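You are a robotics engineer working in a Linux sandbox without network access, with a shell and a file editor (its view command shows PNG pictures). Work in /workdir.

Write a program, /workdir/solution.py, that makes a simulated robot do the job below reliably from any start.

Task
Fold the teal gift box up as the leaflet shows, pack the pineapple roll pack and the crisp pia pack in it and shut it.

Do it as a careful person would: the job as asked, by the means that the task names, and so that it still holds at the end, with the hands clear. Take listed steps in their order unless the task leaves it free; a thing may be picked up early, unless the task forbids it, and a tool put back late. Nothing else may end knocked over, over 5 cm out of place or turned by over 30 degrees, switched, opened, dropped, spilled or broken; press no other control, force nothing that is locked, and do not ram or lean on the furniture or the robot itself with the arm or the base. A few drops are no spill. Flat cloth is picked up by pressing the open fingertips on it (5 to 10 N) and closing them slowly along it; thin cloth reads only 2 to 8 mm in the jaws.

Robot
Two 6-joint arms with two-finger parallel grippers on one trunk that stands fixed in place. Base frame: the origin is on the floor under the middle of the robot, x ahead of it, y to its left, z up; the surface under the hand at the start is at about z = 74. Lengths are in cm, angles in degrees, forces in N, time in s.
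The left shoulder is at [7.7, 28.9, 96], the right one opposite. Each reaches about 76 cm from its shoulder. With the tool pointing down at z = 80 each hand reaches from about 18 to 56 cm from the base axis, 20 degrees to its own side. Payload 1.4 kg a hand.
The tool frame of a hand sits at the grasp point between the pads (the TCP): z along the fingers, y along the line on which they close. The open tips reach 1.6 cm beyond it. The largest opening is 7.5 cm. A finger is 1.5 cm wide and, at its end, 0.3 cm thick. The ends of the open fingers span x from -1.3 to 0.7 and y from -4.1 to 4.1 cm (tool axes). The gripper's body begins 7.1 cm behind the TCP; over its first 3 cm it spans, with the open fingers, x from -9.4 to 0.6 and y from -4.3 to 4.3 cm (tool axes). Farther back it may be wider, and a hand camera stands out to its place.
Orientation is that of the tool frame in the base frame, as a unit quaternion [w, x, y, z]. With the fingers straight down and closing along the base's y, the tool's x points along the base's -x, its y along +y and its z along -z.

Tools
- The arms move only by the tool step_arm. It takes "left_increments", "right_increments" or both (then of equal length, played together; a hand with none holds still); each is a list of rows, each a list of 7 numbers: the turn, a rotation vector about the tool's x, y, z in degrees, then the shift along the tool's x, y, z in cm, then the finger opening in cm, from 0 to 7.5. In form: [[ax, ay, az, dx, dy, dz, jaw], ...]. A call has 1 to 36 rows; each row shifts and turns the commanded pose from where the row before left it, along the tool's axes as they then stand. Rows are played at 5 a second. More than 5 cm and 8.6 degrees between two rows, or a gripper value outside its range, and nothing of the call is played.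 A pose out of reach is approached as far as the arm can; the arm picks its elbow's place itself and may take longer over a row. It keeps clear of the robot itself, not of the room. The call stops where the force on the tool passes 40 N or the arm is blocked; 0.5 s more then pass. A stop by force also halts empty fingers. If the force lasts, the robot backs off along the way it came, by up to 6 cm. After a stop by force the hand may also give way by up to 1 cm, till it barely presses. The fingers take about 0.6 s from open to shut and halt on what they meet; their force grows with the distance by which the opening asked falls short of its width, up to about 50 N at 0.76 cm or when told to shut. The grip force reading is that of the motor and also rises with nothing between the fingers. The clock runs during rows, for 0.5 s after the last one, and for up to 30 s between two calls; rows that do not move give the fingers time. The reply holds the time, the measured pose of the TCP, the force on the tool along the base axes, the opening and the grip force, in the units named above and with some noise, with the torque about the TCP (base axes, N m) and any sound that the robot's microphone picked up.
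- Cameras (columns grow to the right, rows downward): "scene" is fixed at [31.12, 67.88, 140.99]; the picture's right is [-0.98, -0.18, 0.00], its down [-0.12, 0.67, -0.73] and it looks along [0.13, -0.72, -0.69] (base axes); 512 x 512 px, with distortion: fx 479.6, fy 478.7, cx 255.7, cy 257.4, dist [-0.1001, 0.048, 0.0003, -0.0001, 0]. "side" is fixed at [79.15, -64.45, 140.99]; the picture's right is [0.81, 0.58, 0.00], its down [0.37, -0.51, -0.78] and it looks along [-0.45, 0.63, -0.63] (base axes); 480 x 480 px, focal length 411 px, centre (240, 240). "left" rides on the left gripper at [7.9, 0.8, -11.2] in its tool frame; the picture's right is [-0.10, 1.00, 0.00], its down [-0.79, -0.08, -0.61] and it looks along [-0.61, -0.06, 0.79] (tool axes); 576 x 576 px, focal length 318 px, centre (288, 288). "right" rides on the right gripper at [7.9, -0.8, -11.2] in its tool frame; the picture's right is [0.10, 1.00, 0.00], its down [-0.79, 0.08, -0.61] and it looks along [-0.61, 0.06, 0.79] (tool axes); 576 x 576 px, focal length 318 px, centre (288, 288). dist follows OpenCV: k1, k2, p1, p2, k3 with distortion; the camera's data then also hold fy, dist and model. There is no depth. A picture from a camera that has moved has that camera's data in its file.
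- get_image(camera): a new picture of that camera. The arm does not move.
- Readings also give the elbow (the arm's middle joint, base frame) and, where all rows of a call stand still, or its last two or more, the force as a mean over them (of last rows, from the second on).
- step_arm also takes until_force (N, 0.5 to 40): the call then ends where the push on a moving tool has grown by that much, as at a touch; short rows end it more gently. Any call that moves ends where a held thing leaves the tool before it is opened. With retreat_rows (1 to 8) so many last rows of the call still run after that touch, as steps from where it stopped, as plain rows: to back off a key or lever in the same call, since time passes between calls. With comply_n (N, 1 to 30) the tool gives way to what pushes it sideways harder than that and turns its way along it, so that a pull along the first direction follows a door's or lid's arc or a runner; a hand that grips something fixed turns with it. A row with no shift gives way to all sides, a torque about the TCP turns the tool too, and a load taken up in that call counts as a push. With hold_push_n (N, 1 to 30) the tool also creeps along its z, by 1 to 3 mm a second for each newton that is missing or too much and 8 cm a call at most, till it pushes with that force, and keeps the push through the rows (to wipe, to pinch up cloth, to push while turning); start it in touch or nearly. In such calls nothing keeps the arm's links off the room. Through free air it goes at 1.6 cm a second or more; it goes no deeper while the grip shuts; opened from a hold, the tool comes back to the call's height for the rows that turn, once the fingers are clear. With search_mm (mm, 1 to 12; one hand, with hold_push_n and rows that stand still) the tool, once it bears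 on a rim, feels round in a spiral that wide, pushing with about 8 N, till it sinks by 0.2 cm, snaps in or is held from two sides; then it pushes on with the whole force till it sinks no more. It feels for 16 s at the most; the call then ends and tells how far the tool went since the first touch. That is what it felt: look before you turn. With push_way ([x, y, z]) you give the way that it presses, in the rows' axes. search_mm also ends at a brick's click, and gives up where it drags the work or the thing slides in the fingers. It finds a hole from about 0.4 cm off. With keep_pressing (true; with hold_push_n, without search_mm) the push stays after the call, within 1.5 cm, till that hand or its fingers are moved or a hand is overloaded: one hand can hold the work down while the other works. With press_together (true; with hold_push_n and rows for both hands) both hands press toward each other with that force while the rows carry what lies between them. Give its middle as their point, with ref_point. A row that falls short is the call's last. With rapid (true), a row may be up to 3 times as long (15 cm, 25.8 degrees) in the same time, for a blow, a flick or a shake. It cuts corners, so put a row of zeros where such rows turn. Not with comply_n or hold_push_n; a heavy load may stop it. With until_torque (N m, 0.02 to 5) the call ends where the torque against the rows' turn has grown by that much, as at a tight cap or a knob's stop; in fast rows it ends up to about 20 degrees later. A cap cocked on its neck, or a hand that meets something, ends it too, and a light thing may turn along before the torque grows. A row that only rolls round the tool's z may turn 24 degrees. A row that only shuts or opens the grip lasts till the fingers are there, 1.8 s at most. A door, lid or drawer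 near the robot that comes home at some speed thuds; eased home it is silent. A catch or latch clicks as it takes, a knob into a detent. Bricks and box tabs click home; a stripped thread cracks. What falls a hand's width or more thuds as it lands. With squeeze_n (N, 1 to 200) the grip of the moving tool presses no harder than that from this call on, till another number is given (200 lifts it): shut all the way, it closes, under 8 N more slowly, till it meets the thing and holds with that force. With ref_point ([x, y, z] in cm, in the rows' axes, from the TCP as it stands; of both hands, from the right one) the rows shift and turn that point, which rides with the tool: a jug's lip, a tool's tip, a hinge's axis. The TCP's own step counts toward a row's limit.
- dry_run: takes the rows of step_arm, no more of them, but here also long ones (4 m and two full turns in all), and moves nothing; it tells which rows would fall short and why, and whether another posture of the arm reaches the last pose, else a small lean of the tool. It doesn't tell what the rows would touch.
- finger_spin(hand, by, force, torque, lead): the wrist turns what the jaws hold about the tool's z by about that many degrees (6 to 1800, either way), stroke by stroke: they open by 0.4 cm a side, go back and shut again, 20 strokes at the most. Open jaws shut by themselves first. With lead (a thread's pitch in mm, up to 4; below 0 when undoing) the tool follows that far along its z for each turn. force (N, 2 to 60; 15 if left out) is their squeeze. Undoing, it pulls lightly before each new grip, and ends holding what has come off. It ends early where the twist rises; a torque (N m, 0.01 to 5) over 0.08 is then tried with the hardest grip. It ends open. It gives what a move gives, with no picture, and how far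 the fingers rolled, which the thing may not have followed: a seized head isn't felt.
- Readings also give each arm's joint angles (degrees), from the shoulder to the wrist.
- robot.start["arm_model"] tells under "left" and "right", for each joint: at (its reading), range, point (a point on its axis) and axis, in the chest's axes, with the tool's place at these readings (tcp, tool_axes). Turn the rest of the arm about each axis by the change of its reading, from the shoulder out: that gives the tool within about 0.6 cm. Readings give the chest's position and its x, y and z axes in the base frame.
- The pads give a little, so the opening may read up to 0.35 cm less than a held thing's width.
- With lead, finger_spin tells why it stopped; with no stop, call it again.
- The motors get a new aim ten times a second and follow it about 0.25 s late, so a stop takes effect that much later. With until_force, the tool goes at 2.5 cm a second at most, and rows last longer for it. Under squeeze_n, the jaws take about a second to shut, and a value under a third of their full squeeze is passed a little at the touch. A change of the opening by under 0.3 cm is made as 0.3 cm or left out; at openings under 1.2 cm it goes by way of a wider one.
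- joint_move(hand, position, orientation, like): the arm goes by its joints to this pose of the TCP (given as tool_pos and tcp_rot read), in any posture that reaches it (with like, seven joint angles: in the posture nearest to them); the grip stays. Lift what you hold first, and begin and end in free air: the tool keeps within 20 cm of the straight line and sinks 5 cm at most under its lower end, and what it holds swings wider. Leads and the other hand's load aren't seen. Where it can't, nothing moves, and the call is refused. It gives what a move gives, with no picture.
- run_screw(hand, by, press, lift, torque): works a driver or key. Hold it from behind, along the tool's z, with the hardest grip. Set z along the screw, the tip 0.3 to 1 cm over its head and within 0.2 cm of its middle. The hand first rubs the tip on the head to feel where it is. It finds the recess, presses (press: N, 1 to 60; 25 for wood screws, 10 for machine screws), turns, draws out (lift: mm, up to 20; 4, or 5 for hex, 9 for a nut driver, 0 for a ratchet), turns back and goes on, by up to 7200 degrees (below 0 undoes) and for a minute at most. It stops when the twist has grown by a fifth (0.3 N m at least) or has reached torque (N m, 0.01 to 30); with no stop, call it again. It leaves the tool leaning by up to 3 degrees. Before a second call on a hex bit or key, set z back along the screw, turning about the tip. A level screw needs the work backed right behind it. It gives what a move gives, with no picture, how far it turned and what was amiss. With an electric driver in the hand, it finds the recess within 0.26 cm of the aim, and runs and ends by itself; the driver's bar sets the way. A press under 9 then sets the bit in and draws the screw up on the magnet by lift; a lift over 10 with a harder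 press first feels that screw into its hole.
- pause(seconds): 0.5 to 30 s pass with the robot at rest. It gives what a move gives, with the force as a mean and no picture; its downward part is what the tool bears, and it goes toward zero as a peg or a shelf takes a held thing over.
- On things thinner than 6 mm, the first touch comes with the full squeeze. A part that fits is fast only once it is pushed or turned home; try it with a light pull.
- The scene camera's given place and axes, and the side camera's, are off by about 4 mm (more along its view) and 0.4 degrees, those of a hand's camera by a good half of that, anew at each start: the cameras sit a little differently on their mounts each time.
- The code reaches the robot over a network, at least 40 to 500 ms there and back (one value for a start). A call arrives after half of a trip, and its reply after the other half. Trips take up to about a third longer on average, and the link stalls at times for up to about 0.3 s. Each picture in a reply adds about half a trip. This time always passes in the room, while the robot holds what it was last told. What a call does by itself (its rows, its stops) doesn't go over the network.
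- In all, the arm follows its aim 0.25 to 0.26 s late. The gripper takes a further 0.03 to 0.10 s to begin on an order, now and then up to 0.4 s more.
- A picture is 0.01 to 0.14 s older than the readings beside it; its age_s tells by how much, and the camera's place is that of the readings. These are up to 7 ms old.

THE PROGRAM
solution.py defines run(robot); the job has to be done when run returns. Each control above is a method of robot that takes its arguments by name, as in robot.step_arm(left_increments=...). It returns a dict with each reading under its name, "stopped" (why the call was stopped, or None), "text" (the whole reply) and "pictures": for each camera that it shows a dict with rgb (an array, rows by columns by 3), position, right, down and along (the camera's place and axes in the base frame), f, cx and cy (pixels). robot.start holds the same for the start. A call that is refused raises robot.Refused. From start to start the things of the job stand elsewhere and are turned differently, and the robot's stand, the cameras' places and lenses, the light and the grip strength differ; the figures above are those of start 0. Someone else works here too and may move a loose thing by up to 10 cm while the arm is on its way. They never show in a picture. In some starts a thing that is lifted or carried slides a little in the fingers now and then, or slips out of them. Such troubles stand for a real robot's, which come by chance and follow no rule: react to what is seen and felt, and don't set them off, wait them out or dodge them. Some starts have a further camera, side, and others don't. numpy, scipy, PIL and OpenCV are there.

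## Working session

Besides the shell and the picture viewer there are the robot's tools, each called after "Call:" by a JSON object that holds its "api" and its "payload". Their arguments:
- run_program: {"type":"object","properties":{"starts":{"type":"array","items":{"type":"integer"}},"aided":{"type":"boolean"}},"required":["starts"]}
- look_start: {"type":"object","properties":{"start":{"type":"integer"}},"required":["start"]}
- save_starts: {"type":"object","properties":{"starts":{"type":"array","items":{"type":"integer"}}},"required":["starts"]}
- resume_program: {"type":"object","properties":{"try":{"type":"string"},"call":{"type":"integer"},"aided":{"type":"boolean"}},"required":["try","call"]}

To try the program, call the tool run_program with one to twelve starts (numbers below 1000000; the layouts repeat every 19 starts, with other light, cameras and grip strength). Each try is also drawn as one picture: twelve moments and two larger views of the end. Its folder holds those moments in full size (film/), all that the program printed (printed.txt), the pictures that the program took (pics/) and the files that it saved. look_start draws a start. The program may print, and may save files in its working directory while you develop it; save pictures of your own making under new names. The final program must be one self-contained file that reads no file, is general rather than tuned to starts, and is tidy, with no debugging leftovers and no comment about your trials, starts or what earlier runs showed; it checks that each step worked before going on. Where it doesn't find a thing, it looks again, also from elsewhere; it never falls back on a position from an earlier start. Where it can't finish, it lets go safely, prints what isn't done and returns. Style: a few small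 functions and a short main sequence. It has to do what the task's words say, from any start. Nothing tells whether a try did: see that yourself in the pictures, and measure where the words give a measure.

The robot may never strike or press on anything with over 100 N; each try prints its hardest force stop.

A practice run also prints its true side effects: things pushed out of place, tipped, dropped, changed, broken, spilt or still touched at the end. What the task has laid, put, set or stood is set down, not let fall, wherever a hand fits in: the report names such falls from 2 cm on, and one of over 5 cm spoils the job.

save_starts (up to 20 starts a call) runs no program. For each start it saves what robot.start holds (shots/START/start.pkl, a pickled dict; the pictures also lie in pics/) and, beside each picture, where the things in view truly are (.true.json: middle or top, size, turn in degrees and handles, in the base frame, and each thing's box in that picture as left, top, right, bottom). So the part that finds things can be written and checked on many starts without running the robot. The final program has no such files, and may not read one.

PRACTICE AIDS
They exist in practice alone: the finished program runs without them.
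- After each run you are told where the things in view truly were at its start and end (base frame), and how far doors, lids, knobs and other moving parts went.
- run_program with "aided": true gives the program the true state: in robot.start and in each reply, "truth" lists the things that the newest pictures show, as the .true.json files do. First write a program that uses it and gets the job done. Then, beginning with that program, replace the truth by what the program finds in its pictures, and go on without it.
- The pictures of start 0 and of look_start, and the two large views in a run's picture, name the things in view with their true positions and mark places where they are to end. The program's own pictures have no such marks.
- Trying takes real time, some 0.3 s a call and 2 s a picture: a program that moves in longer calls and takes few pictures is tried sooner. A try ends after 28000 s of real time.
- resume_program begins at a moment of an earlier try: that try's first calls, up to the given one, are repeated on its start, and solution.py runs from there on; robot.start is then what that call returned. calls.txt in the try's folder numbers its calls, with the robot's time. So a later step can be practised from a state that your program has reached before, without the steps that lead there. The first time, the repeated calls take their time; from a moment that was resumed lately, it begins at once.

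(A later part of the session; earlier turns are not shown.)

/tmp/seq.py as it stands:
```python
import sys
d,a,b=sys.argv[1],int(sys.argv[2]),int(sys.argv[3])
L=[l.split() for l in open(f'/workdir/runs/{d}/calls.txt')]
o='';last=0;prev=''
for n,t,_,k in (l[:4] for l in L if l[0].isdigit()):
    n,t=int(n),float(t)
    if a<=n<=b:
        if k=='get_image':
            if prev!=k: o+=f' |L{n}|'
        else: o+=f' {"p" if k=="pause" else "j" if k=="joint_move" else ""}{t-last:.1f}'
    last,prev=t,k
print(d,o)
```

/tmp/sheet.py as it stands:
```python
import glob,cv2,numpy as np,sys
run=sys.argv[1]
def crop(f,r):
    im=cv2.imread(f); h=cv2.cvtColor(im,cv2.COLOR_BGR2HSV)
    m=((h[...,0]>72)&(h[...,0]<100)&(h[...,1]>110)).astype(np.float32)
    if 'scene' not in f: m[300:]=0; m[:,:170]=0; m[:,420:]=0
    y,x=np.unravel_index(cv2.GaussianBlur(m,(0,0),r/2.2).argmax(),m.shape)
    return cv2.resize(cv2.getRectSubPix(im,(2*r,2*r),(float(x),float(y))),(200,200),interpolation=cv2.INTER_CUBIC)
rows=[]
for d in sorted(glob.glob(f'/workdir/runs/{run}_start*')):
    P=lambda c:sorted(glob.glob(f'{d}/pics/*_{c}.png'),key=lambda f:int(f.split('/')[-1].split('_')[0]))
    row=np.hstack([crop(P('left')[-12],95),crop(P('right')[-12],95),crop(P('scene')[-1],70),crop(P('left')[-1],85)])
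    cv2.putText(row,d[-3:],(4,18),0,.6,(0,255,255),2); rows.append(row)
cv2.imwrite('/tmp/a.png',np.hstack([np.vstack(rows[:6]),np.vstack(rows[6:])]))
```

Call:
{"api": "run_program", "payload": {"starts": [184,185,186,187,188,189,190,191,192,193,194,196]}}

```text
start 184: the program ran to its end; ended at 1123 s after 729 calls; force stops 0; side effects: none; picture: runs/172_start184/film.png
truly, at the start (base frame, cm): teal gift box middle [39.0, 6.1, 74.1], turned -84.0 degrees; pineapple roll pack middle [51.3, 38.8, 74.9], turned 54.0 degrees; teal gift box inside top [39.4, 6.2, 74.3], turned -84.0 degrees; crisp pia pack middle [45.7, -29.1, 74.9], turned -45.0 degrees; teal gift box right front ear middle [31.3, -5.3, 74.1], turned to -0.0 degrees (shut 90.0, open 0.0); teal gift box right outer wall middle [40.2, -5.2, 74.1], turned to -0.0 degrees (shut 90.0, open 0.0); teal gift box right wall top middle [40.5, -8.6, 74.1], turned to 0.0 degrees (shut 90.0, open 0.0); teal gift box right inner wall middle [40.9, -11.9, 74.1], turned to 0.0 degrees (shut 90.0, open 0.0); teal gift box front wall middle [30.1, 5.2, 74.1], turned to 0.0 degrees (shut 90.0, open 0.0); teal gift box right back ear middle [48.9, -3.5, 74.1], turned to 0.0 degrees (shut 90.0, open 0.0); teal gift box back wall middle [47.9, 7.0, 74.1], turned to -0.0 degrees (shut 90.0, open 0.0); teal gift box left front ear middle [29.1, 15.8, 74.1], turned to -0.0 degrees (shut 90.0, open 0.0); teal gift box left outer wall middle [37.8, 17.5, 74.1], turned to -0.0 degrees (shut 90.0, open 0.0); teal gift box right lid wing middle [57.7, -1.5, 74.1], turned to 0.0 degrees (shut 90.0, open 0.0); teal gift box left wall top middle [37.5, 20.8, 74.1], turned to 0.0 degrees (shut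 90.0, open 0.0); teal gift box lid middle [56.6, 7.9, 74.1], turned to -0.0 degrees (shut 90.0, open 0.0)
truly, at the end (base frame, cm): teal gift box right wall top middle [43.5, -8.2, 80.3], turned to 80.1 degrees (shut 90.0, open 0.0); teal gift box left wall top middle [44.4, 7.8, 80.3], turned to 86.9 degrees (shut 90.0, open 0.0); teal gift box right outer wall middle [43.5, -8.6, 77.2], turned to 89.6 degrees (shut 90.0, open 0.0); teal gift box right inner wall middle [43.5, -7.9, 77.4], turned to 99.1 degrees (shut 90.0, open 0.0); teal gift box left outer wall middle [44.4, 8.1, 77.2], turned to 89.6 degrees (shut 90.0, open 0.0); teal gift box left inner wall middle [44.4, 7.4, 77.3], turned to 92.4 degrees (shut 90.0, open 0.0); teal gift box lid middle [44.0, -0.2, 80.0], turned to 91.0 degrees (shut 90.0, open 0.0); teal gift box front wall middle [38.0, 0.1, 77.2], turned to 89.2 degrees (shut 90.0, open 0.0); teal gift box back wall middle [49.8, -0.6, 77.2], turned to 91.2 degrees (shut 90.0, open 0.0)
truly, parts that move: teal gift box right front ear turns from 90 (shut) to 0 (open) degrees: -0 at the start, -26.4 to 156.7 on the way, 89.5 at the end; teal gift box right outer wall turns from 90 (shut) to 0 (open) degrees: -0 at the start, -0.1 to 90.4 on the way, 89.6 at the end; teal gift box right wall top turns from 90 (shut) to 0 (open) degrees: 0 at the start, 0 to 98.6 on the way, 80.1 at the end; teal gift box right inner wall turns from 90 (shut) to 0 (open) degrees: 0 at the start, 0 to 100.6 on the way, 99.1 at the end; teal gift box front wall turns from 90 (shut) to 0 (open) degrees: 0 at the start, 0 to 147.1 on the way, 89.2 at the end; teal gift box right back ear turns from 90 (shut) to 0 (open) degrees: 0 at the start, -24.1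 to 151 on the way, 89.5 at the end; teal gift box back wall turns from 90 (shut) to 0 (open) degrees: -0 at the start, -0 to 147.2 on the way, 91.2 at the end; teal gift box left front ear turns from 90 (shut) to 0 (open) degrees: -0 at the start, -25.5 to 158.1 on the way, 89.5 at the end
The box is folded, packed and shut.

start 185: the program ran to its end; ended at 1022 s after 696 calls; force stops 0; side effects: none; picture: runs/172_start185/film.png
truly, at the start (base frame, cm): teal gift box middle [43.9, 5.6, 74.1], turned -108.0 degrees; pineapple roll pack middle [61.5, 30.3, 74.9], turned -22.0 degrees; teal gift box inside top [44.3, 5.5, 74.3], turned -108.0 degrees; crisp pia pack middle [43.2, -22.9, 74.9], turned 22.0 degrees; teal gift box right inner wall middle [38.2, -11.6, 74.1], turned to 0.0 degrees (shut 90.0, open 0.0); teal gift box right wall top middle [39.3, -8.4, 74.1], turned to 0.0 degrees (shut 90.0, open 0.0); teal gift box right front ear middle [32.2, -1.7, 74.1], turned to -0.0 degrees (shut 90.0, open 0.0); teal gift box right outer wall middle [40.3, -5.2, 74.1], turned to -0.0 degrees (shut 90.0, open 0.0); teal gift box right back ear middle [49.0, -7.2, 74.1], turned to 0.0 degrees (shut 90.0, open 0.0); teal gift box front wall middle [35.4, 8.4, 74.1], turned to 0.0 degrees (shut 90.0, open 0.0); teal gift box back wall middle [52.4, 2.8, 74.1], turned to -0.0 degrees (shut 90.0, open 0.0); teal gift box right lid wing middle [57.9, -8.9, 74.1], turned to 0.0 degrees (shut 90.0, open 0.0); teal gift box left front ear middle [38.8, 18.5, 74.1], turned to -0.0 degrees (shut 90.0, open 0.0); teal gift box lid middle [60.8, 0.1, 74.1], turned to -0.0 degrees (shut 90.0, open 0.0); teal gift box left outer wall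 middle [47.5, 16.5, 74.1], turned to -0.0 degrees (shut 90.0, open 0.0); teal gift box left inner wall middle [49.5, 22.9, 74.1], turned to 0.0 degrees (shut 90.0, open 0.0)
truly, at the end (base frame, cm): teal gift box left wall top middle [42.4, 7.8, 80.3], turned to 89.8 degrees (shut 90.0, open 0.0); teal gift box right wall top middle [43.0, -8.2, 80.3], turned to 86.6 degrees (shut 90.0, open 0.0); teal gift box left outer wall middle [42.4, 8.2, 77.2], turned to 89.5 degrees (shut 90.0, open 0.0); teal gift box right outer wall middle [43.0, -8.5, 77.2], turned to 89.6 degrees (shut 90.0, open 0.0); teal gift box left inner wall middle [42.4, 7.4, 77.3], turned to 89.5 degrees (shut 90.0, open 0.0); teal gift box left lid wing middle [42.5, 6.8, 77.8], turned to 94.5 degrees (shut 90.0, open 0.0); teal gift box right inner wall middle [42.9, -7.8, 77.3], turned to 92.7 degrees (shut 90.0, open 0.0); teal gift box right lid wing middle [42.9, -7.1, 77.8], turned to 98.1 degrees (shut 90.0, open 0.0); teal gift box lid middle [42.7, -0.2, 80.0], turned to 91.1 degrees (shut 90.0, open 0.0); teal gift box front wall middle [36.7, -0.4, 77.2], turned to 89.2 degrees (shut 90.0, open 0.0); teal gift box back wall middle [48.5, 0.0, 77.2], turned to 91.2 degrees (shut 90.0, open 0.0)
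truly, parts that move: teal gift box right inner wall turns from 90 (shut) to 0 (open) degrees: 0 at the start, 0 to 108.5 on the way, 92.7 at the end; teal gift box right wall top turns from 90 (shut) to 0 (open) degrees: 0 at the start, 0 to 98.6 on the way, 86.6 at the end; teal gift box right front ear turns from 90 (shut) to 0 (open) degrees: -0 at the start, -26.5 to 155.9 on the way, 89.5 at the end; teal gift box right outer wall turns from 90 (shut) to 0 (open) degrees: -0 at the start, -0.1 to 90.4 on the way, 89.6 at the end; teal gift box right back ear turns from 90 (shut) to 0 (open) degrees: 0 at the start, -22.5 to 160.9 on the way, 89.5 at the end; teal gift box front wall turns from 90 (shut) to 0 (open) degrees: 0 at the start, 0 to 147.2 on the way, 89.2 at the end; teal gift box back wall turns from 90 (shut) to 0 (open) degrees: -0 at the start, -0 to 146.4 on the way, 91.2 at the end; teal gift box right lid wing turns from 90 (shut) to 0 (open) degrees: 0 at the start, -4.9 to 172 on the way, 98.1 at the end
The box is folded, packed and shut.

start 186: the program ran to its end; ended at 1125 s after 712 calls; force stops 0; side effects: none; picture: runs/172_start186/film.png
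truly, at the start (base frame, cm): teal gift box middle [29.5, -0.8, 74.1], turned -122.0 degrees; pineapple roll pack middle [26.5, 34.2, 74.9], turned 0.0 degrees; teal gift box inside top [29.8, -1.0, 74.3], turned -122.0 degrees; crisp pia pack middle [37.0, -29.8, 74.9], turned -163.0 degrees; teal gift box left front ear middle [27.6, 12.9, 74.1], turned to -0.0 degrees (shut 90.0, open 0.0); teal gift box right back ear middle [31.4, -14.5, 74.1], turned to 0.0 degrees (shut 90.0, open 0.0); teal gift box left outer wall middle [35.5, 8.9, 74.1], turned to -0.0 degrees (shut 90.0, open 0.0); teal gift box left wall top middle [37.3, 11.8, 74.1], turned to 0.0 degrees (shut 90.0, open 0.0); teal gift box right outer wall middle [23.5, -10.5, 74.1], turned to -0.0 degrees (shut 90.0, open 0.0); teal gift box right wall top middle [21.7, -13.4, 74.1], turned to 0.0 degrees (shut 90.0, open 0.0); teal gift box left inner wall middle [39.0, 14.6, 74.1], turned to 0.0 degrees (shut 90.0, open 0.0); teal gift box right inner wall middle [19.9, -16.2, 74.1], turned to 0.0 degrees (shut 90.0, open 0.0); teal gift box right lid wing middle [39.7, -18.2, 74.1], turned to 0.0 degrees (shut 90.0, open 0.0); teal gift box back wall middle [37.1, -5.5, 74.1], turned to -0.0 degrees (shut 90.0, open 0.0); teal gift box front wall middle [21.9, 3.9, 74.1], turned to 0.0 degrees (shut 90.0, open 0.0); teal gift box lid middle [44.6, -10.2, 74.1], turned to -0.0 degrees (shut 90.0, open 0.0)
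truly, at the end (base frame, cm): teal gift box right wall top middle [43.5, -8.1, 80.3], turned to 86.2 degrees (shut 90.0, open 0.0); teal gift box left wall top middle [42.9, 8.0, 80.3], turned to 87.5 degrees (shut 90.0, open 0.0); teal gift box right outer wall middle [43.5, -8.4, 77.2], turned to 89.6 degrees (shut 90.0, open 0.0); teal gift box left outer wall middle [42.9, 8.3, 77.2], turned to 89.6 degrees (shut 90.0, open 0.0); teal gift box right inner wall middle [43.5, -7.7, 77.3], turned to 93.1 degrees (shut 90.0, open 0.0); teal gift box right lid wing middle [43.4, -7.1, 77.8], turned to 94.0 degrees (shut 90.0, open 0.0); teal gift box left inner wall middle [42.9, 7.6, 77.3], turned to 91.8 degrees (shut 90.0, open 0.0); teal gift box left lid wing middle [43.0, 6.9, 77.8], turned to 95.9 degrees (shut 90.0, open 0.0); teal gift box lid middle [43.2, 0.0, 80.0], turned to 91.0 degrees (shut 90.0, open 0.0); teal gift box front wall middle [37.3, -0.2, 77.2], turned to 89.1 degrees (shut 90.0, open 0.0); teal gift box back wall middle [49.0, 0.2, 77.2], turned to 91.2 degrees (shut 90.0, open 0.0)
truly, parts that move: teal gift box left front ear turns from 90 (shut) to 0 (open) degrees: -0 at the start, -26.4 to 158.5 on the way, 89.5 at the end; teal gift box right back ear turns from 90 (shut) to 0 (open) degrees: 0 at the start, -23 to 158.1 on the way, 89.5 at the end; teal gift box left outer wall turns from 90 (shut) to 0 (open) degrees: -0 at the start, -0.1 to 90.4 on the way, 89.6 at the end; teal gift box left wall top turns from 90 (shut) to 0 (open) degrees: 0 at the start, 0 to 98.5 on the way, 87.5 at the end; teal gift box right outer wall turns from 90 (shut) to 0 (open) degrees: -0 at the start, -0.1 to 90.4 on the way, 89.6 at the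 end; teal gift box right wall top turns from 90 (shut) to 0 (open) degrees: 0 at the start, 0 to 98.8 on the way, 86.2 at the end; teal gift box left inner wall turns from 90 (shut) to 0 (open) degrees: 0 at the start, 0 to 108.7 on the way, 91.8 at the end; teal gift box right inner wall turns from 90 (shut) to 0 (open) degrees: 0 at the start, 0 to 109.3 on the way, 93.1 at the end
The box is folded, packed and shut.

start 187: the program ran to its end; ended at 347 s after 258 calls; force stops 0; side effects: none; picture: runs/172_start187/film.png
truly, at the start (base frame, cm): teal gift box middle [29.3, 4.9, 74.1], turned -99.0 degrees; pineapple roll pack middle [49.7, 23.1, 74.9], turned 147.0 degrees; teal gift box inside top [29.7, 4.9, 74.3], turned -99.0 degrees; crisp pia pack middle [43.3, -23.2, 74.9], turned 15.0 degrees; teal gift box right wall top middle [27.1, -9.7, 74.1], turned to 0.0 degrees (shut 90.0, open 0.0); teal gift box right outer wall middle [27.6, -6.3, 74.1], turned to -0.0 degrees (shut 90.0, open 0.0); teal gift box right back ear middle [36.5, -6.9, 74.1], turned to 0.0 degrees (shut 90.0, open 0.0); teal gift box right inner wall middle [26.6, -13.0, 74.1], turned to 0.0 degrees (shut 90.0, open 0.0); teal gift box right lid wing middle [45.6, -7.1, 74.1], turned to 0.0 degrees (shut 90.0, open 0.0); teal gift box right front ear middle [19.0, -4.3, 74.1], turned to -0.0 degrees (shut 90.0, open 0.0); teal gift box back wall middle [38.2, 3.6, 74.1], turned to -0.0 degrees (shut 90.0, open 0.0); teal gift box lid middle [46.9, 2.3, 74.1], turned to -0.0 degrees (shut 90.0, open 0.0); teal gift box front wall middle [20.5, 6.3, 74.1], turned to 0.0 degrees (shut 90.0, open 0.0); teal gift box left back ear middle [39.6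, 14.1, 74.1], turned to 0.0 degrees (shut 90.0, open 0.0); teal gift box tuck flap middle [55.2, 1.1, 74.1], turned to -0.0 degrees (shut 90.0, open 0.0); teal gift box left outer wall middle [31.0, 16.2, 74.1], turned to -0.0 degrees (shut 90.0, open 0.0)
truly, at the end (base frame, cm): teal gift box middle [33.7, -0.7, 74.1], turned -90.0 degrees; pineapple roll pack middle [37.2, 39.7, 74.9], turned 180.0 degrees; teal gift box inside top [34.1, -0.7, 74.3], turned -90.0 degrees; crisp pia pack middle [37.5, -39.6, 74.9], turned 0.0 degrees; teal gift box right inner wall middle [33.6, -18.8, 74.2], turned to -0.0 degrees (shut 90.0, open 0.0); teal gift box left inner wall middle [33.8, 17.4, 74.2], turned to -0.0 degrees (shut 90.0, open 0.0); teal gift box right wall top middle [33.6, -15.5, 74.2], turned to 0.0 degrees (shut 90.0, open 0.0); teal gift box left wall top middle [33.8, 14.1, 74.2], turned to 0.0 degrees (shut 90.0, open 0.0); teal gift box right lid wing middle [48.6, -10.2, 81.9], turned to 0.0 degrees (shut 90.0, open 0.0); teal gift box left lid wing middle [48.4, 8.6, 82.3], turned to 13.5 degrees (shut 90.0, open 0.0); teal gift box right outer wall middle [33.7, -12.1, 74.2], turned to 0.0 degrees (shut 90.0, open 0.0); teal gift box right back ear middle [41.8, -11.3, 76.0], turned to 0.0 degrees (shut 90.0, open 0.0); teal gift box left outer wall middle [33.8, 10.7, 74.2], turned to 0.0 degrees (shut 90.0, open 0.0); teal gift box left back ear middle [41.9, 9.9, 76.0], turned to 0.1 degrees (shut 90.0, open 0.0); teal gift box right front ear middle [24.8, -11.3, 74.2], turned to 0.8 degrees (shut 90.0, open 0.0); teal gift box left front ear middle [24.9, 10.0, 74.2], turned to 0.3 degrees (shut 90.0, open 0.0)
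truly, parts that move: teal gift box right wall top turns from 90 (shut) to 0 (open) degrees: 0 at the start, 0 to 0 on the way, 0 at the end; teal gift box right outer wall turns from 90 (shut) to 0 (open) degrees: -0 at the start, -0 to 0.7 on the way, 0 at the end; teal gift box right back ear turns from 90 (shut) to 0 (open) degrees: 0 at the start, 0 to 0 on the way, 0 at the end; teal gift box right inner wall turns from 90 (shut) to 0 (open) degrees: 0 at the start, 0 to 0 on the way, -0 at the end; teal gift box right lid wing turns from 90 (shut) to 0 (open) degrees: 0 at the start, 0 to 0 on the way, 0 at the end; teal gift box right front ear turns from 90 (shut) to 0 (open) degrees: -0 at the start, -0 to 1 on the way, 0.8 at the end; teal gift box back wall turns from 90 (shut) to 0 (open) degrees: -0 at the start, -0 to 93.2 on the way, 40.4 at the end; teal gift box lid turns from 90 (shut) to 0 (open) degrees: -0 at the start, -1.4 to 12.3 on the way, 0.4 at the end
Stopped: could not lift the front flap. Not done: lift the flaps, stand the front and back walls up, fold the ears in, roll the sides over, put the packs in, fold the wings in, shut the box

start 188: the program ran to its end; ended at 1134 s after 729 calls; force stops 0; side effects: none; picture: runs/172_start188/film.png
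truly, at the start (base frame, cm): teal gift box middle [28.4, 9.1, 74.1], turned -111.0 degrees; pineapple roll pack middle [35.7, 41.0, 74.9], turned -96.0 degrees; teal gift box inside top [28.7, 8.9, 74.3], turned -111.0 degrees; crisp pia pack middle [52.5, -18.5, 74.9], turned -82.0 degrees; teal gift box left inner wall middle [34.9, 26.0, 74.1], turned to 0.0 degrees (shut 90.0, open 0.0); teal gift box left wall top middle [33.7, 22.9, 74.1], turned to 0.0 degrees (shut 90.0, open 0.0); teal gift box left front ear middle [23.9, 22.1, 74.1], turned to -0.0 degrees (shut 90.0, open 0.0); teal gift box left outer wall middle [32.4, 19.7, 74.1], turned to -0.0 degrees (shut 90.0, open 0.0); teal gift box left back ear middle [40.4, 15.8, 74.1], turned to 0.0 degrees (shut 90.0, open 0.0); teal gift box front wall middle [20.0, 12.3, 74.1], turned to 0.0 degrees (shut 90.0, open 0.0); teal gift box back wall middle [36.7, 5.8, 74.1], turned to -0.0 degrees (shut 90.0, open 0.0); teal gift box left lid wing middle [48.4, 11.5, 74.1], turned to 0.0 degrees (shut 90.0, open 0.0); teal gift box right front ear middle [16.3, 2.3, 74.1], turned to -0.0 degrees (shut 90.0, open 0.0); teal gift box lid middle [44.9, 2.7, 74.1], turned to -0.0 degrees (shut 90.0, open 0.0); teal gift box right outer wall middle [24.3, -1.6, 74.1], turned to -0.0 degrees (shut 90.0, open 0.0); teal gift box right back ear middle [32.8, -4.0, 74.1], turned to 0.0 degrees (shut 90.0, open 0.0)
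truly, at the end (base frame, cm): teal gift box right wall top middle [43.9, -8.6, 80.3], turned to 89.7 degrees (shut 90.0, open 0.0); teal gift box left wall top middle [42.9, 7.4, 80.3], turned to 87.9 degrees (shut 90.0, open 0.0); teal gift box right outer wall middle [43.9, -8.9, 77.2], turned to 89.5 degrees (shut 90.0, open 0.0); teal gift box right lid wing middle [43.9, -7.6, 77.8], turned to 94.2 degrees (shut 90.0, open 0.0); teal gift box right inner wall middle [43.9, -8.2, 77.3], turned to 89.7 degrees (shut 90.0, open 0.0); teal gift box left outer wall middle [42.9, 7.8, 77.2], turned to 89.5 degrees (shut 90.0, open 0.0); teal gift box left inner wall middle [43.0, 7.0, 77.3], turned to 91.4 degrees (shut 90.0, open 0.0); teal gift box left lid wing middle [43.0, 6.5, 77.8], turned to 93.2 degrees (shut 90.0, open 0.0); teal gift box lid middle [43.4, -0.6, 80.0], turned to 91.1 degrees (shut 90.0, open 0.0); teal gift box front wall middle [37.5, -0.9, 77.2], turned to 89.2 degrees (shut 90.0, open 0.0); teal gift box back wall middle [49.2, -0.2, 77.2], turned to 91.2 degrees (shut 90.0, open 0.0)
truly, parts that move: teal gift box left inner wall turns from 90 (shut) to 0 (open) degrees: 0 at the start, 0 to 110.4 on the way, 91.4 at the end; teal gift box left wall top turns from 90 (shut) to 0 (open) degrees: 0 at the start, 0 to 98.5 on the way, 87.9 at the end; teal gift box left front ear turns from 90 (shut) to 0 (open) degrees: -0 at the start, -24.6 to 155.3 on the way, 89.5 at the end; teal gift box left outer wall turns from 90 (shut) to 0 (open) degrees: -0 at the start, -0.1 to 90.4 on the way, 89.5 at the end; teal gift box left back ear turns from 90 (shut) to 0 (open) degrees: 0 at the start, -23.6 to 159.7 on the way, 89.5 at the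 end; teal gift box front wall turns from 90 (shut) to 0 (open) degrees: 0 at the start, 0 to 146.9 on the way, 89.2 at the end; teal gift box back wall turns from 90 (shut) to 0 (open) degrees: -0 at the start, -0 to 146.2 on the way, 91.2 at the end; teal gift box left lid wing turns from 90 (shut) to 0 (open) degrees: 0 at the start, 0 to 172 on the way, 93.2 at the end
The box is folded, packed and shut.

start 189: the program ran to its end; ended at 1298 s after 715 calls; force stops 0; side effects: none; picture: runs/172_start189/film.png
truly, at the start (base frame, cm): teal gift box middle [28.0, 8.9, 74.1], turned -68.0 degrees; pineapple roll pack middle [30.9, 32.3, 74.9], turned 137.0 degrees; teal gift box inside top [28.4, 9.1, 74.3], turned -68.0 degrees; crisp pia pack middle [21.2, -30.7, 74.9], turned 106.0 degrees; teal gift box right inner wall middle [34.9, -7.8, 74.1], turned to 0.0 degrees (shut 90.0, open 0.0); teal gift box right wall top middle [33.6, -4.7, 74.1], turned to 0.0 degrees (shut 90.0, open 0.0); teal gift box left back ear middle [32.1, 22.1, 74.1], turned to 0.0 degrees (shut 90.0, open 0.0); teal gift box right outer wall middle [32.4, -1.6, 74.1], turned to -0.0 degrees (shut 90.0, open 0.0); teal gift box left lid wing middle [40.9, 24.5, 74.1], turned to 0.0 degrees (shut 90.0, open 0.0); teal gift box right front ear middle [23.9, -4.2, 74.1], turned to -0.0 degrees (shut 90.0, open 0.0); teal gift box left wall top middle [22.4, 22.6, 74.1], turned to 0.0 degrees (shut 90.0, open 0.0); teal gift box left inner wall middle [21.1, 25.7, 74.1], turned to 0.0 degrees (shut 90.0, open 0.0); teal gift box left outer wall middle [23.7, 19.5, 74.1], turned to -0.0 degrees (shut 90.0, open 0.0); teal gift box right back ear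 middle [40.2, 2.5, 74.1], turned to 0.0 degrees (shut 90.0, open 0.0); teal gift box lid middle [44.4, 15.7, 74.1], turned to -0.0 degrees (shut 90.0, open 0.0); teal gift box back wall middle [36.3, 12.3, 74.1], turned to -0.0 degrees (shut 90.0, open 0.0)
truly, at the end (base frame, cm): teal gift box right wall top middle [42.6, -9.5, 80.2], turned to 92.2 degrees (shut 90.0, open 0.0); teal gift box left wall top middle [41.9, 6.6, 80.3], turned to 87.9 degrees (shut 90.0, open 0.0); teal gift box right outer wall middle [42.6, -9.8, 77.2], turned to 89.6 degrees (shut 90.0, open 0.0); teal gift box right lid wing middle [42.6, -8.5, 77.8], turned to 93.8 degrees (shut 90.0, open 0.0); teal gift box right inner wall middle [42.6, -9.1, 77.2], turned to 87.1 degrees (shut 90.0, open 0.0); teal gift box left outer wall middle [41.9, 6.9, 77.2], turned to 89.5 degrees (shut 90.0, open 0.0); teal gift box left inner wall middle [42.0, 6.2, 77.3], turned to 91.4 degrees (shut 90.0, open 0.0); teal gift box left lid wing middle [42.0, 5.6, 77.8], turned to 95.1 degrees (shut 90.0, open 0.0); teal gift box lid middle [42.3, -1.4, 80.0], turned to 91.0 degrees (shut 90.0, open 0.0); teal gift box front wall middle [36.3, -1.7, 77.2], turned to 89.2 degrees (shut 90.0, open 0.0); teal gift box back wall middle [48.1, -1.2, 77.2], turned to 91.2 degrees (shut 90.0, open 0.0)
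truly, parts that move: teal gift box right inner wall turns from 90 (shut) to 0 (open) degrees: 0 at the start, 0 to 103.9 on the way, 87.1 at the end; teal gift box right wall top turns from 90 (shut) to 0 (open) degrees: 0 at the start, 0 to 99.3 on the way, 92.2 at the end; teal gift box left back ear turns from 90 (shut) to 0 (open) degrees: 0 at the start, -26.2 to 157.7 on the way, 89.5 at the end; teal gift box right outer wall turns from 90 (shut) to 0 (open) degrees: -0 at the start, -0.2 to 90.4 on the way, 89.6 at the end; teal gift box left lid wing turns from 90 (shut) to 0 (open) degrees: 0 at the start, 0 to 172 on the way, 95.1 at the end; teal gift box right front ear turns from 90 (shut) to 0 (open) degrees: -0 at the start, -26.5 to 157.2 on the way, 89.5 at the end; teal gift box left wall top turns from 90 (shut) to 0 (open) degrees: 0 at the start, 0 to 99 on the way, 87.9 at the end; teal gift box left inner wall turns from 90 (shut) to 0 (open) degrees: 0 at the start, 0 to 106.8 on the way, 91.4 at the end
The box is folded, packed and shut.

start 190: the program ran to its end; ended at 1199 s after 681 calls; force stops 0; side effects: none; picture: runs/172_start190/film.png
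truly, at the start (base frame, cm): teal gift box middle [40.6, -2.6, 74.1], turned -77.0 degrees; pineapple roll pack middle [43.1, 26.3, 74.9], turned -55.0 degrees; teal gift box inside top [41.0, -2.5, 74.3], turned -77.0 degrees; crisp pia pack middle [38.5, -33.0, 74.9], turned 35.0 degrees; teal gift box right inner wall middle [44.6, -20.3, 74.1], turned to 0.0 degrees (shut 90.0, open 0.0); teal gift box right front ear middle [34.4, -14.9, 74.1], turned to -0.0 degrees (shut 90.0, open 0.0); teal gift box left inner wall middle [36.6, 15.0, 74.1], turned to 0.0 degrees (shut 90.0, open 0.0); teal gift box right wall top middle [43.9, -17.0, 74.1], turned to 0.0 degrees (shut 90.0, open 0.0)
truly, at the end (base frame, cm): teal gift box right wall top middle [42.5, -8.6, 80.3], turned to 89.2 degrees (shut 90.0, open 0.0); teal gift box left wall top middle [43.5, 7.4, 80.3], turned to 87.2 degrees (shut 90.0, open 0.0); teal gift box right outer wall middle [42.5, -8.9, 77.2], turned to 89.5 degrees (shut 90.0, open 0.0); teal gift box right lid wing middle [42.6, -7.7, 77.8], turned to 91.8 degrees (shut 90.0, open 0.0); teal gift box right inner wall middle [42.5, -8.2, 77.3], turned to 90.2 degrees (shut 90.0, open 0.0); teal gift box left outer wall middle [43.6, 7.8, 77.2], turned to 89.6 degrees (shut 90.0, open 0.0); teal gift box left inner wall middle [43.5, 7.1, 77.3], turned to 92.1 degrees (shut 90.0, open 0.0); teal gift box left lid wing middle [43.5, 6.5, 77.8], turned to 93.3 degrees (shut 90.0, open 0.0); teal gift box lid middle [43.0, -0.6, 80.0], turned to 91.0 degrees (shut 90.0, open 0.0); teal gift box front wall middle [37.1, -0.2, 77.2], turned to 89.2 degrees (shut 90.0, open 0.0); teal gift box back wall middle [48.8, -1.0, 77.2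], turned to 91.2 degrees (shut 90.0, open 0.0)
truly, parts that move: teal gift box right inner wall turns from 90 (shut) to 0 (open) degrees: 0 at the start, 0 to 109.4 on the way, 90.2 at the end; teal gift box right front ear turns from 90 (shut) to 0 (open) degrees: -0 at the start, -27.7 to 157.5 on the way, 89.5 at the end; teal gift box left inner wall turns from 90 (shut) to 0 (open) degrees: 0 at the start, 0 to 104.4 on the way, 92.1 at the end; teal gift box right wall top turns from 90 (shut) to 0 (open) degrees: 0 at the start, 0 to 98.7 on the way, 89.2 at the end; teal gift box right outer wall turns from 90 (shut) to 0 (open) degrees: -0 at the start, -0.1 to 90.4 on the way, 89.5 at the end; teal gift box left wall top turns from 90 (shut) to 0 (open) degrees: 0 at the start, 0 to 98.6 on the way, 87.2 at the end; teal gift box left outer wall turns from 90 (shut) to 0 (open) degrees: -0 at the start, -0.3 to 90.4 on the way, 89.6 at the end; teal gift box front wall turns from 90 (shut) to 0 (open) degrees: 0 at the start, 0 to 147.9 on the way, 89.2 at the end
The box is folded, packed and shut.

start 191: the program ran to its end; ended at 1146 s after 700 calls; force stops 0; side effects: none; picture: runs/172_start191/film.png
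truly, at the start (base frame, cm): teal gift box middle [39.1, 0.3, 74.1], turned -118.0 degrees; pineapple roll pack middle [50.3, 37.1, 74.9], turned -175.0 degrees; teal gift box inside top [39.4, 0.2, 74.3], turned -118.0 degrees; crisp pia pack middle [29.6, -30.7, 74.9], turned 137.0 degrees; teal gift box right wall top middle [32.1, -12.7, 74.1], turned to 0.0 degrees (shut 90.0, open 0.0); teal gift box right outer wall middle [33.7, -9.7, 74.1], turned to -0.0 degrees (shut 90.0, open 0.0); teal gift box right inner wall middle [30.6, -15.7, 74.1], turned to 0.0 degrees (shut 90.0, open 0.0); teal gift box right front ear middle [26.3, -4.9, 74.1], turned to -0.0 degrees (shut 90.0, open 0.0); teal gift box right back ear middle [41.9, -13.2, 74.1], turned to 0.0 degrees (shut 90.0, open 0.0); teal gift box front wall middle [31.2, 4.5, 74.1], turned to 0.0 degrees (shut 90.0, open 0.0); teal gift box left front ear middle [36.3, 13.9, 74.1], turned to -0.0 degrees (shut 90.0, open 0.0); teal gift box back wall middle [47.0, -3.9, 74.1], turned to -0.0 degrees (shut 90.0, open 0.0); teal gift box right lid wing middle [50.4, -16.4, 74.1], turned to 0.0 degrees (shut 90.0, open 0.0); teal gift box left outer wall middle [44.4, 10.4, 74.1], turned to -0.0 degrees (shut 90.0, open 0.0); teal gift box left wall top middle [46.0, 13.4, 74.1], turned to 0.0 degrees (shut 90.0, open 0.0); teal gift box left inner wall middle [47.6, 16.3, 74.1], turned to 0.0 degrees (shut 90.0, open 0.0)
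truly, at the end (base frame, cm): teal gift box right wall top middle [42.8, -8.1, 80.2], turned to 91.9 degrees (shut 90.0, open 0.0); teal gift box left wall top middle [42.2, 7.9, 80.3], turned to 90.0 degrees (shut 90.0, open 0.0); teal gift box right outer wall middle [42.8, -8.4, 77.2], turned to 89.6 degrees (shut 90.0, open 0.0); teal gift box left outer wall middle [42.2, 8.3, 77.2], turned to 89.5 degrees (shut 90.0, open 0.0); teal gift box right lid wing middle [42.8, -7.1, 77.8], turned to 94.3 degrees (shut 90.0, open 0.0); teal gift box right inner wall middle [42.8, -7.7, 77.2], turned to 87.4 degrees (shut 90.0, open 0.0); teal gift box left lid wing middle [42.2, 7.1, 77.8], turned to 90.9 degrees (shut 90.0, open 0.0); teal gift box left inner wall middle [42.2, 7.5, 77.3], turned to 89.3 degrees (shut 90.0, open 0.0); teal gift box lid middle [42.5, -0.1, 80.0], turned to 91.0 degrees (shut 90.0, open 0.0); teal gift box front wall middle [36.5, -0.3, 77.2], turned to 89.2 degrees (shut 90.0, open 0.0); teal gift box back wall middle [48.3, 0.1, 77.2], turned to 91.2 degrees (shut 90.0, open 0.0)
truly, parts that move: teal gift box right wall top turns from 90 (shut) to 0 (open) degrees: 0 at the start, 0 to 98.5 on the way, 91.9 at the end; teal gift box right outer wall turns from 90 (shut) to 0 (open) degrees: -0 at the start, -0.1 to 90.4 on the way, 89.6 at the end; teal gift box right inner wall turns from 90 (shut) to 0 (open) degrees: 0 at the start, 0 to 109.3 on the way, 87.4 at the end; teal gift box right front ear turns from 90 (shut) to 0 (open) degrees: -0 at the start, -26.4 to 158.2 on the way, 89.5 at the end; teal gift box right back ear turns from 90 (shut) to 0 (open) degrees: 0 at the start, -24.7 to 154.6 on the way, 89.5 at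 the end; teal gift box front wall turns from 90 (shut) to 0 (open) degrees: 0 at the start, 0 to 147.4 on the way, 89.2 at the end; teal gift box left front ear turns from 90 (shut) to 0 (open) degrees: -0 at the start, -26.2 to 155.2 on the way, 89.5 at the end; teal gift box back wall turns from 90 (shut) to 0 (open) degrees: -0 at the start, -0 to 147.2 on the way, 91.2 at the end
The box is folded, packed and shut.

start 192: the program ran to its end; ended at 1222 s after 746 calls; force stops 0; side effects: none; picture: runs/172_start192/film.png
truly, at the start (base frame, cm): teal gift box middle [33.9, 9.9, 74.1], turned -100.0 degrees; pineapple roll pack middle [54.3, 34.5, 74.9], turned 66.0 degrees; teal gift box inside top [34.3, 9.9, 74.3], turned -100.0 degrees; crisp pia pack middle [30.1, -18.4, 74.9], turned -28.0 degrees; teal gift box right wall top middle [31.3, -4.6, 74.1], turned to 0.0 degrees (shut 90.0, open 0.0); teal gift box right inner wall middle [30.7, -7.9, 74.1], turned to 0.0 degrees (shut 90.0, open 0.0); teal gift box right outer wall middle [31.9, -1.3, 74.1], turned to -0.0 degrees (shut 90.0, open 0.0); teal gift box right front ear middle [23.3, 1.0, 74.1], turned to -0.0 degrees (shut 90.0, open 0.0); teal gift box right back ear middle [40.7, -2.1, 74.1], turned to 0.0 degrees (shut 90.0, open 0.0); teal gift box front wall middle [25.1, 11.5, 74.1], turned to 0.0 degrees (shut 90.0, open 0.0); teal gift box back wall middle [42.7, 8.4, 74.1], turned to -0.0 degrees (shut 90.0, open 0.0); teal gift box right lid wing middle [49.8, -2.5, 74.1], turned to 0.0 degrees (shut 90.0, open 0.0); teal gift box left front ear middle [27.1, 21.9, 74.1], turned to -0.0 degrees (shut 90.0, open 0.0); teal gift box lid middle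 [51.4, 6.8, 74.1], turned to -0.0 degrees (shut 90.0, open 0.0); teal gift box left outer wall middle [35.9, 21.2, 74.1], turned to -0.0 degrees (shut 90.0, open 0.0); teal gift box left back ear middle [44.4, 18.8, 74.1], turned to 0.0 degrees (shut 90.0, open 0.0)
truly, at the end (base frame, cm): teal gift box left wall top middle [41.8, 8.2, 80.3], turned to 83.1 degrees (shut 90.0, open 0.0); teal gift box right wall top middle [42.7, -7.8, 80.3], turned to 86.8 degrees (shut 90.0, open 0.0); teal gift box left outer wall middle [41.8, 8.5, 77.2], turned to 89.6 degrees (shut 90.0, open 0.0); teal gift box left inner wall middle [41.8, 7.8, 77.3], turned to 96.1 degrees (shut 90.0, open 0.0); teal gift box right outer wall middle [42.7, -8.2, 77.2], turned to 89.6 degrees (shut 90.0, open 0.0); teal gift box right lid wing middle [42.7, -6.9, 77.8], turned to 93.1 degrees (shut 90.0, open 0.0); teal gift box right inner wall middle [42.7, -7.5, 77.3], turned to 92.5 degrees (shut 90.0, open 0.0); teal gift box lid middle [42.3, 0.2, 80.0], turned to 91.1 degrees (shut 90.0, open 0.0); teal gift box front wall middle [36.3, -0.1, 77.2], turned to 89.2 degrees (shut 90.0, open 0.0); teal gift box back wall middle [48.1, 0.5, 77.2], turned to 91.2 degrees (shut 90.0, open 0.0)
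truly, parts that move: teal gift box right wall top turns from 90 (shut) to 0 (open) degrees: 0 at the start, -0.1 to 99 on the way, 86.8 at the end; teal gift box right inner wall turns from 90 (shut) to 0 (open) degrees: 0 at the start, 0 to 107.7 on the way, 92.5 at the end; teal gift box right outer wall turns from 90 (shut) to 0 (open) degrees: -0 at the start, -0.1 to 90.4 on the way, 89.6 at the end; teal gift box right front ear turns from 90 (shut) to 0 (open) degrees: -0 at the start, -25.5 to 157.3 on the way, 89.5 at the end; teal gift box right back ear turns from 90 (shut) to 0 (open) degrees: 0 at the start, -22.9 to 158 on the way, 89.6 at the end; teal gift box front wall turns from 90 (shut) to 0 (open) degrees: 0 at the start, 0 to 147.1 on the way, 89.2 at the end; teal gift box back wall turns from 90 (shut) to 0 (open) degrees: -0 at the start, -0 to 146.5 on the way, 91.2 at the end; teal gift box right lid wing turns from 90 (shut) to 0 (open) degrees: 0 at the start, -4.8 to 171.8 on the way, 93.1 at the end
The box is folded, packed and shut.

start 193: the program ran to its end; ended at 1149 s after 741 calls; force stops 0; side effects: none; picture: runs/172_start193/film.png
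truly, at the start (base frame, cm): teal gift box middle [37.6, -14.7, 74.1], turned -78.0 degrees; pineapple roll pack middle [49.4, 26.7, 74.9], turned -61.0 degrees; teal gift box inside top [38.0, -14.6, 74.3], turned -78.0 degrees; crisp pia pack middle [59.5, -35.0, 74.9], turned -114.0 degrees; teal gift box right front ear middle [31.1, -26.8, 74.1], turned to -0.0 degrees (shut 90.0, open 0.0); teal gift box right inner wall middle [41.3, -32.4, 74.1], turned to 0.0 degrees (shut 90.0, open 0.0); teal gift box right wall top middle [40.6, -29.1, 74.1], turned to 0.0 degrees (shut 90.0, open 0.0); teal gift box right outer wall middle [39.9, -25.8, 74.1], turned to -0.0 degrees (shut 90.0, open 0.0); teal gift box front wall middle [28.9, -16.5, 74.1], turned to 0.0 degrees (shut 90.0, open 0.0)
truly, at the end (base frame, cm): teal gift box right wall top middle [43.7, -8.7, 80.3], turned to 89.6 degrees (shut 90.0, open 0.0); teal gift box left wall top middle [42.9, 7.3, 80.2], turned to 90.9 degrees (shut 90.0, open 0.0); teal gift box right outer wall middle [43.7, -9.1, 77.2], turned to 89.5 degrees (shut 90.0, open 0.0); teal gift box right lid wing middle [43.7, -7.8, 77.8], turned to 92.8 degrees (shut 90.0, open 0.0); teal gift box right inner wall middle [43.7, -8.3, 77.3], turned to 89.8 degrees (shut 90.0, open 0.0); teal gift box left outer wall middle [42.9, 7.6, 77.2], turned to 89.5 degrees (shut 90.0, open 0.0); teal gift box left lid wing middle [43.0, 6.4, 77.8], turned to 92.9 degrees (shut 90.0, open 0.0); teal gift box left inner wall middle [42.9, 6.9, 77.2], turned to 88.5 degrees (shut 90.0, open 0.0); teal gift box lid middle [43.3, -0.7, 80.0], turned to 91.1 degrees (shut 90.0, open 0.0); teal gift box front wall middle [37.4, -1.0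, 77.2], turned to 89.2 degrees (shut 90.0, open 0.0); teal gift box back wall middle [49.1, -0.4, 77.2], turned to 91.2 degrees (shut 90.0, open 0.0)
truly, parts that move: teal gift box right front ear turns from 90 (shut) to 0 (open) degrees: -0 at the start, -26.3 to 155.5 on the way, 89.5 at the end; teal gift box right inner wall turns from 90 (shut) to 0 (open) degrees: 0 at the start, 0 to 106.7 on the way, 89.8 at the end; teal gift box right wall top turns from 90 (shut) to 0 (open) degrees: 0 at the start, -0.2 to 98.9 on the way, 89.6 at the end; teal gift box right outer wall turns from 90 (shut) to 0 (open) degrees: -0 at the start, -0.3 to 90.4 on the way, 89.5 at the end; teal gift box front wall turns from 90 (shut) to 0 (open) degrees: 0 at the start, 0 to 147.5 on the way, 89.2 at the end; teal gift box right back ear turns from 90 (shut) to 0 (open) degrees: 0 at the start, -24.5 to 157.7 on the way, 89.6 at the end; teal gift box back wall turns from 90 (shut) to 0 (open) degrees: -0 at the start, -0 to 147.4 on the way, 91.2 at the end; teal gift box left front ear turns from 90 (shut) to 0 (open) degrees: -0 at the start, -26.3 to 155.6 on the way, 89.5 at the end
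The box is folded, packed and shut.

start 194: the program ran to its end; ended at 1321 s after 720 calls; force stops 0; side effects: none; picture: runs/172_start194/film.png
truly, at the start (base frame, cm): teal gift box middle [29.0, -3.9, 74.1], turned -126.0 degrees; pineapple roll pack middle [30.8, 30.5, 74.9], turned -60.0 degrees; teal gift box inside top [29.3, -4.2, 74.3], turned -126.0 degrees; crisp pia pack middle [27.9, -35.3, 74.9], turned -145.0 degrees; teal gift box left front ear middle [28.2, 9.9, 74.1], turned to -0.0 degrees (shut 90.0, open 0.0); teal gift box right back ear middle [29.8, -17.7, 74.1], turned to 0.0 degrees (shut 90.0, open 0.0); teal gift box left wall top middle [37.8, 8.0, 74.1], turned to 0.0 degrees (shut 90.0, open 0.0); teal gift box right outer wall middle [22.2, -13.1, 74.1], turned to -0.0 degrees (shut 90.0, open 0.0); teal gift box left outer wall middle [35.8, 5.3, 74.1], turned to -0.0 degrees (shut 90.0, open 0.0); teal gift box left inner wall middle [39.8, 10.7, 74.1], turned to 0.0 degrees (shut 90.0, open 0.0); teal gift box right wall top middle [20.2, -15.8, 74.1], turned to 0.0 degrees (shut 90.0, open 0.0); teal gift box back wall middle [36.2, -9.2, 74.1], turned to -0.0 degrees (shut 90.0, open 0.0); teal gift box right lid wing middle [37.8, -22.1, 74.1], turned to 0.0 degrees (shut 90.0, open 0.0); teal gift box right inner wall middle [18.3, -18.5, 74.1], turned to 0.0 degrees (shut 90.0, open 0.0); teal gift box front wall middle [21.8, 1.4, 74.1], turned to 0.0 degrees (shut 90.0, open 0.0); teal gift box lid middle [43.3, -14.5, 74.1], turned to -0.0 degrees (shut 90.0, open 0.0)
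truly, at the end (base frame, cm): teal gift box right wall top middle [42.6, -8.6, 80.3], turned to 86.8 degrees (shut 90.0, open 0.0); teal gift box left wall top middle [42.5, 7.4, 80.3], turned to 87.3 degrees (shut 90.0, open 0.0); teal gift box right outer wall middle [42.6, -9.0, 77.2], turned to 89.6 degrees (shut 90.0, open 0.0); teal gift box left outer wall middle [42.5, 7.7, 77.2], turned to 89.6 degrees (shut 90.0, open 0.0); teal gift box right inner wall middle [42.6, -8.3, 77.3], turned to 92.5 degrees (shut 90.0, open 0.0); teal gift box right lid wing middle [42.7, -7.6, 77.8], turned to 94.4 degrees (shut 90.0, open 0.0); teal gift box left inner wall middle [42.5, 7.0, 77.3], turned to 92.0 degrees (shut 90.0, open 0.0); teal gift box left lid wing middle [42.5, 6.4, 77.8], turned to 94.5 degrees (shut 90.0, open 0.0); teal gift box lid middle [42.6, -0.6, 80.0], turned to 91.0 degrees (shut 90.0, open 0.0); teal gift box front wall middle [36.6, -0.7, 77.2], turned to 89.2 degrees (shut 90.0, open 0.0); teal gift box back wall middle [48.4, -0.6, 77.2], turned to 91.2 degrees (shut 90.0, open 0.0); gift box leaflet middle [70.3, -5.1, 87.3], turned -89.0 degrees
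truly, parts that move: teal gift box left front ear turns from 90 (shut) to 0 (open) degrees: -0 at the start, -26.6 to 154.1 on the way, 89.5 at the end; teal gift box right back ear turns from 90 (shut) to 0 (open) degrees: 0 at the start, -23.5 to 163 on the way, 89.6 at the end; teal gift box left wall top turns from 90 (shut) to 0 (open) degrees: 0 at the start, -0.1 to 98.9 on the way, 87.3 at the end; teal gift box right outer wall turns from 90 (shut) to 0 (open) degrees: -0 at the start, -0.1 to 90.4 on the way, 89.6 at the end; teal gift box left outer wall turns from 90 (shut) to 0 (open) degrees: -0 at the start, -0.1 to 90.4 on the way, 89.6 at the end; teal gift box left inner wall turns from 90 (shut) to 0 (open) degrees: 0 at the start, 0 to 99.2 on the way, 92 at the end; teal gift box right wall top turns from 90 (shut) to 0 (open) degrees: 0 at the start, 0 to 99 on the way, 86.8 at the end; teal gift box back wall turns from 90 (shut) to 0 (open) degrees: -0 at the start, -0.1 to 146.8 on the way, 91.2 at the end
The box is folded, packed and shut.

start 196: the program ran to its end; ended at 1098 s after 714 calls; force stops 0; side effects: none; picture: runs/172_start196/film.png
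truly, at the start (base frame, cm): teal gift box middle [41.7, -7.7, 74.1], turned -83.0 degrees; pineapple roll pack middle [47.8, 19.1, 74.9], turned 153.0 degrees; teal gift box inside top [42.1, -7.7, 74.3], turned -83.0 degrees; crisp pia pack middle [57.2, -32.4, 74.9], turned -55.0 degrees; teal gift box left front ear middle [31.7, 1.8, 74.1], turned to -0.0 degrees (shut 90.0, open 0.0); teal gift box left wall top middle [40.0, 7.0, 74.1], turned to 0.0 degrees (shut 90.0, open 0.0); teal gift box left inner wall middle [39.6, 10.3, 74.1], turned to 0.0 degrees (shut 90.0, open 0.0); teal gift box left outer wall middle [40.4, 3.6, 74.1], turned to -0.0 degrees (shut 90.0, open 0.0); teal gift box front wall middle [32.9, -8.8, 74.1], turned to 0.0 degrees (shut 90.0, open 0.0); teal gift box left back ear middle [49.2, 3.9, 74.1], turned to 0.0 degrees (shut 90.0, open 0.0); teal gift box right front ear middle [34.2, -19.3, 74.1], turned to -0.0 degrees (shut 90.0, open 0.0); teal gift box back wall middle [50.6, -6.6, 74.1], turned to -0.0 degrees (shut 90.0, open 0.0); teal gift box right outer wall middle [43.1, -19.0, 74.1], turned to -0.0 degrees (shut 90.0, open 0.0); teal gift box left lid wing middle [58.3, 3.8, 74.1], turned to 0.0 degrees (shut 90.0, open 0.0); teal gift box right wall top middle [43.5, -22.4, 74.1], turned to 0.0 degrees (shut 90.0, open 0.0); teal gift box right back ear middle [51.8, -17.2, 74.1], turned to 0.0 degrees (shut 90.0, open 0.0)
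truly, at the end (base frame, cm): teal gift box right wall top middle [42.8, -8.4, 80.3], turned to 89.9 degrees (shut 90.0, open 0.0); teal gift box left wall top middle [43.0, 7.6, 80.3], turned to 88.4 degrees (shut 90.0, open 0.0); teal gift box right outer wall middle [42.8, -8.7, 77.2], turned to 89.5 degrees (shut 90.0, open 0.0); teal gift box right inner wall middle [42.8, -8.0, 77.3], turned to 89.4 degrees (shut 90.0, open 0.0); teal gift box right lid wing middle [42.8, -7.4, 77.8], turned to 95.1 degrees (shut 90.0, open 0.0); teal gift box left outer wall middle [43.0, 8.0, 77.2], turned to 89.5 degrees (shut 90.0, open 0.0); teal gift box left lid wing middle [43.0, 6.7, 77.8], turned to 92.7 degrees (shut 90.0, open 0.0); teal gift box left inner wall middle [43.0, 7.3, 77.3], turned to 90.9 degrees (shut 90.0, open 0.0); teal gift box lid middle [42.9, -0.4, 80.0], turned to 91.0 degrees (shut 90.0, open 0.0); teal gift box front wall middle [37.0, -0.3, 77.2], turned to 89.2 degrees (shut 90.0, open 0.0); teal gift box back wall middle [48.7, -0.5, 77.2], turned to 91.2 degrees (shut 90.0, open 0.0)
truly, parts that move: teal gift box left front ear turns from 90 (shut) to 0 (open) degrees: -0 at the start, -24.6 to 156.5 on the way, 89.5 at the end; teal gift box left wall top turns from 90 (shut) to 0 (open) degrees: 0 at the start, 0 to 98.6 on the way, 88.4 at the end; teal gift box left inner wall turns from 90 (shut) to 0 (open) degrees: 0 at the start, 0 to 99.5 on the way, 90.9 at the end; teal gift box left outer wall turns from 90 (shut) to 0 (open) degrees: -0 at the start, -0.1 to 90.4 on the way, 89.5 at the end; teal gift box front wall turns from 90 (shut) to 0 (open) degrees: 0 at the start, 0 to 146.8 on the way, 89.2 at the end; teal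 gift box left back ear turns from 90 (shut) to 0 (open) degrees: 0 at the start, -26.1 to 157 on the way, 89.5 at the end; teal gift box right front ear turns from 90 (shut) to 0 (open) degrees: -0 at the start, -25.2 to 154.9 on the way, 89.5 at the end; teal gift box back wall turns from 90 (shut) to 0 (open) degrees: -0 at the start, -0 to 147 on the way, 91.2 at the end
The box is folded, packed and shut.
```

```bash
cd /workdir; python3 /tmp/seq.py 172_start187 120 258; dev/harness "[f for f,_ in STEPS[:4]]"; dev/py /tmp/sheet.py 172; cp /tmp/a.png /tmp/s172.png
```

```text
172_start187  |L120| 4.2 3.3 1.1 1.9 1.9 |L129| 4.3 1.3 1.2 1.1 1.0 3.8 5.3 1.1 2.6 1.9 4.1 |L144| 3.3 2.4 1.1 3.4 2.3 1.1 1.2 1.9 2.4 3.1 |L158| 3.9 |L163| 2.1 1.1 2.8 2.3 3.5 2.9 |L173| 2.4 |L178| 2.1 1.1 1.1 2.7 2.3 4.0 2.9 |L189| 2.5 |L194| 2.1 1.1 1.1 2.7 2.1 3.5 3.0 |L205| 2.5 |L210| 2.0 2.7 2.6 3.5 3.0 |L219| 2.5 |L224| 2.1 1.2 2.7 2.1 3.6 2.9 |L234| 2.5 |L239| 2.0 1.1 2.7 2.3 3.6 3.1 |L249| 2.2 1.7 1.9 1.5 1.7 2.7
import sys; sys.path.insert(0,'/workdir/dev')
import hz
from job import *
def run(robot): hz.drive(robot,[f for f,_ in STEPS[:4]])
```

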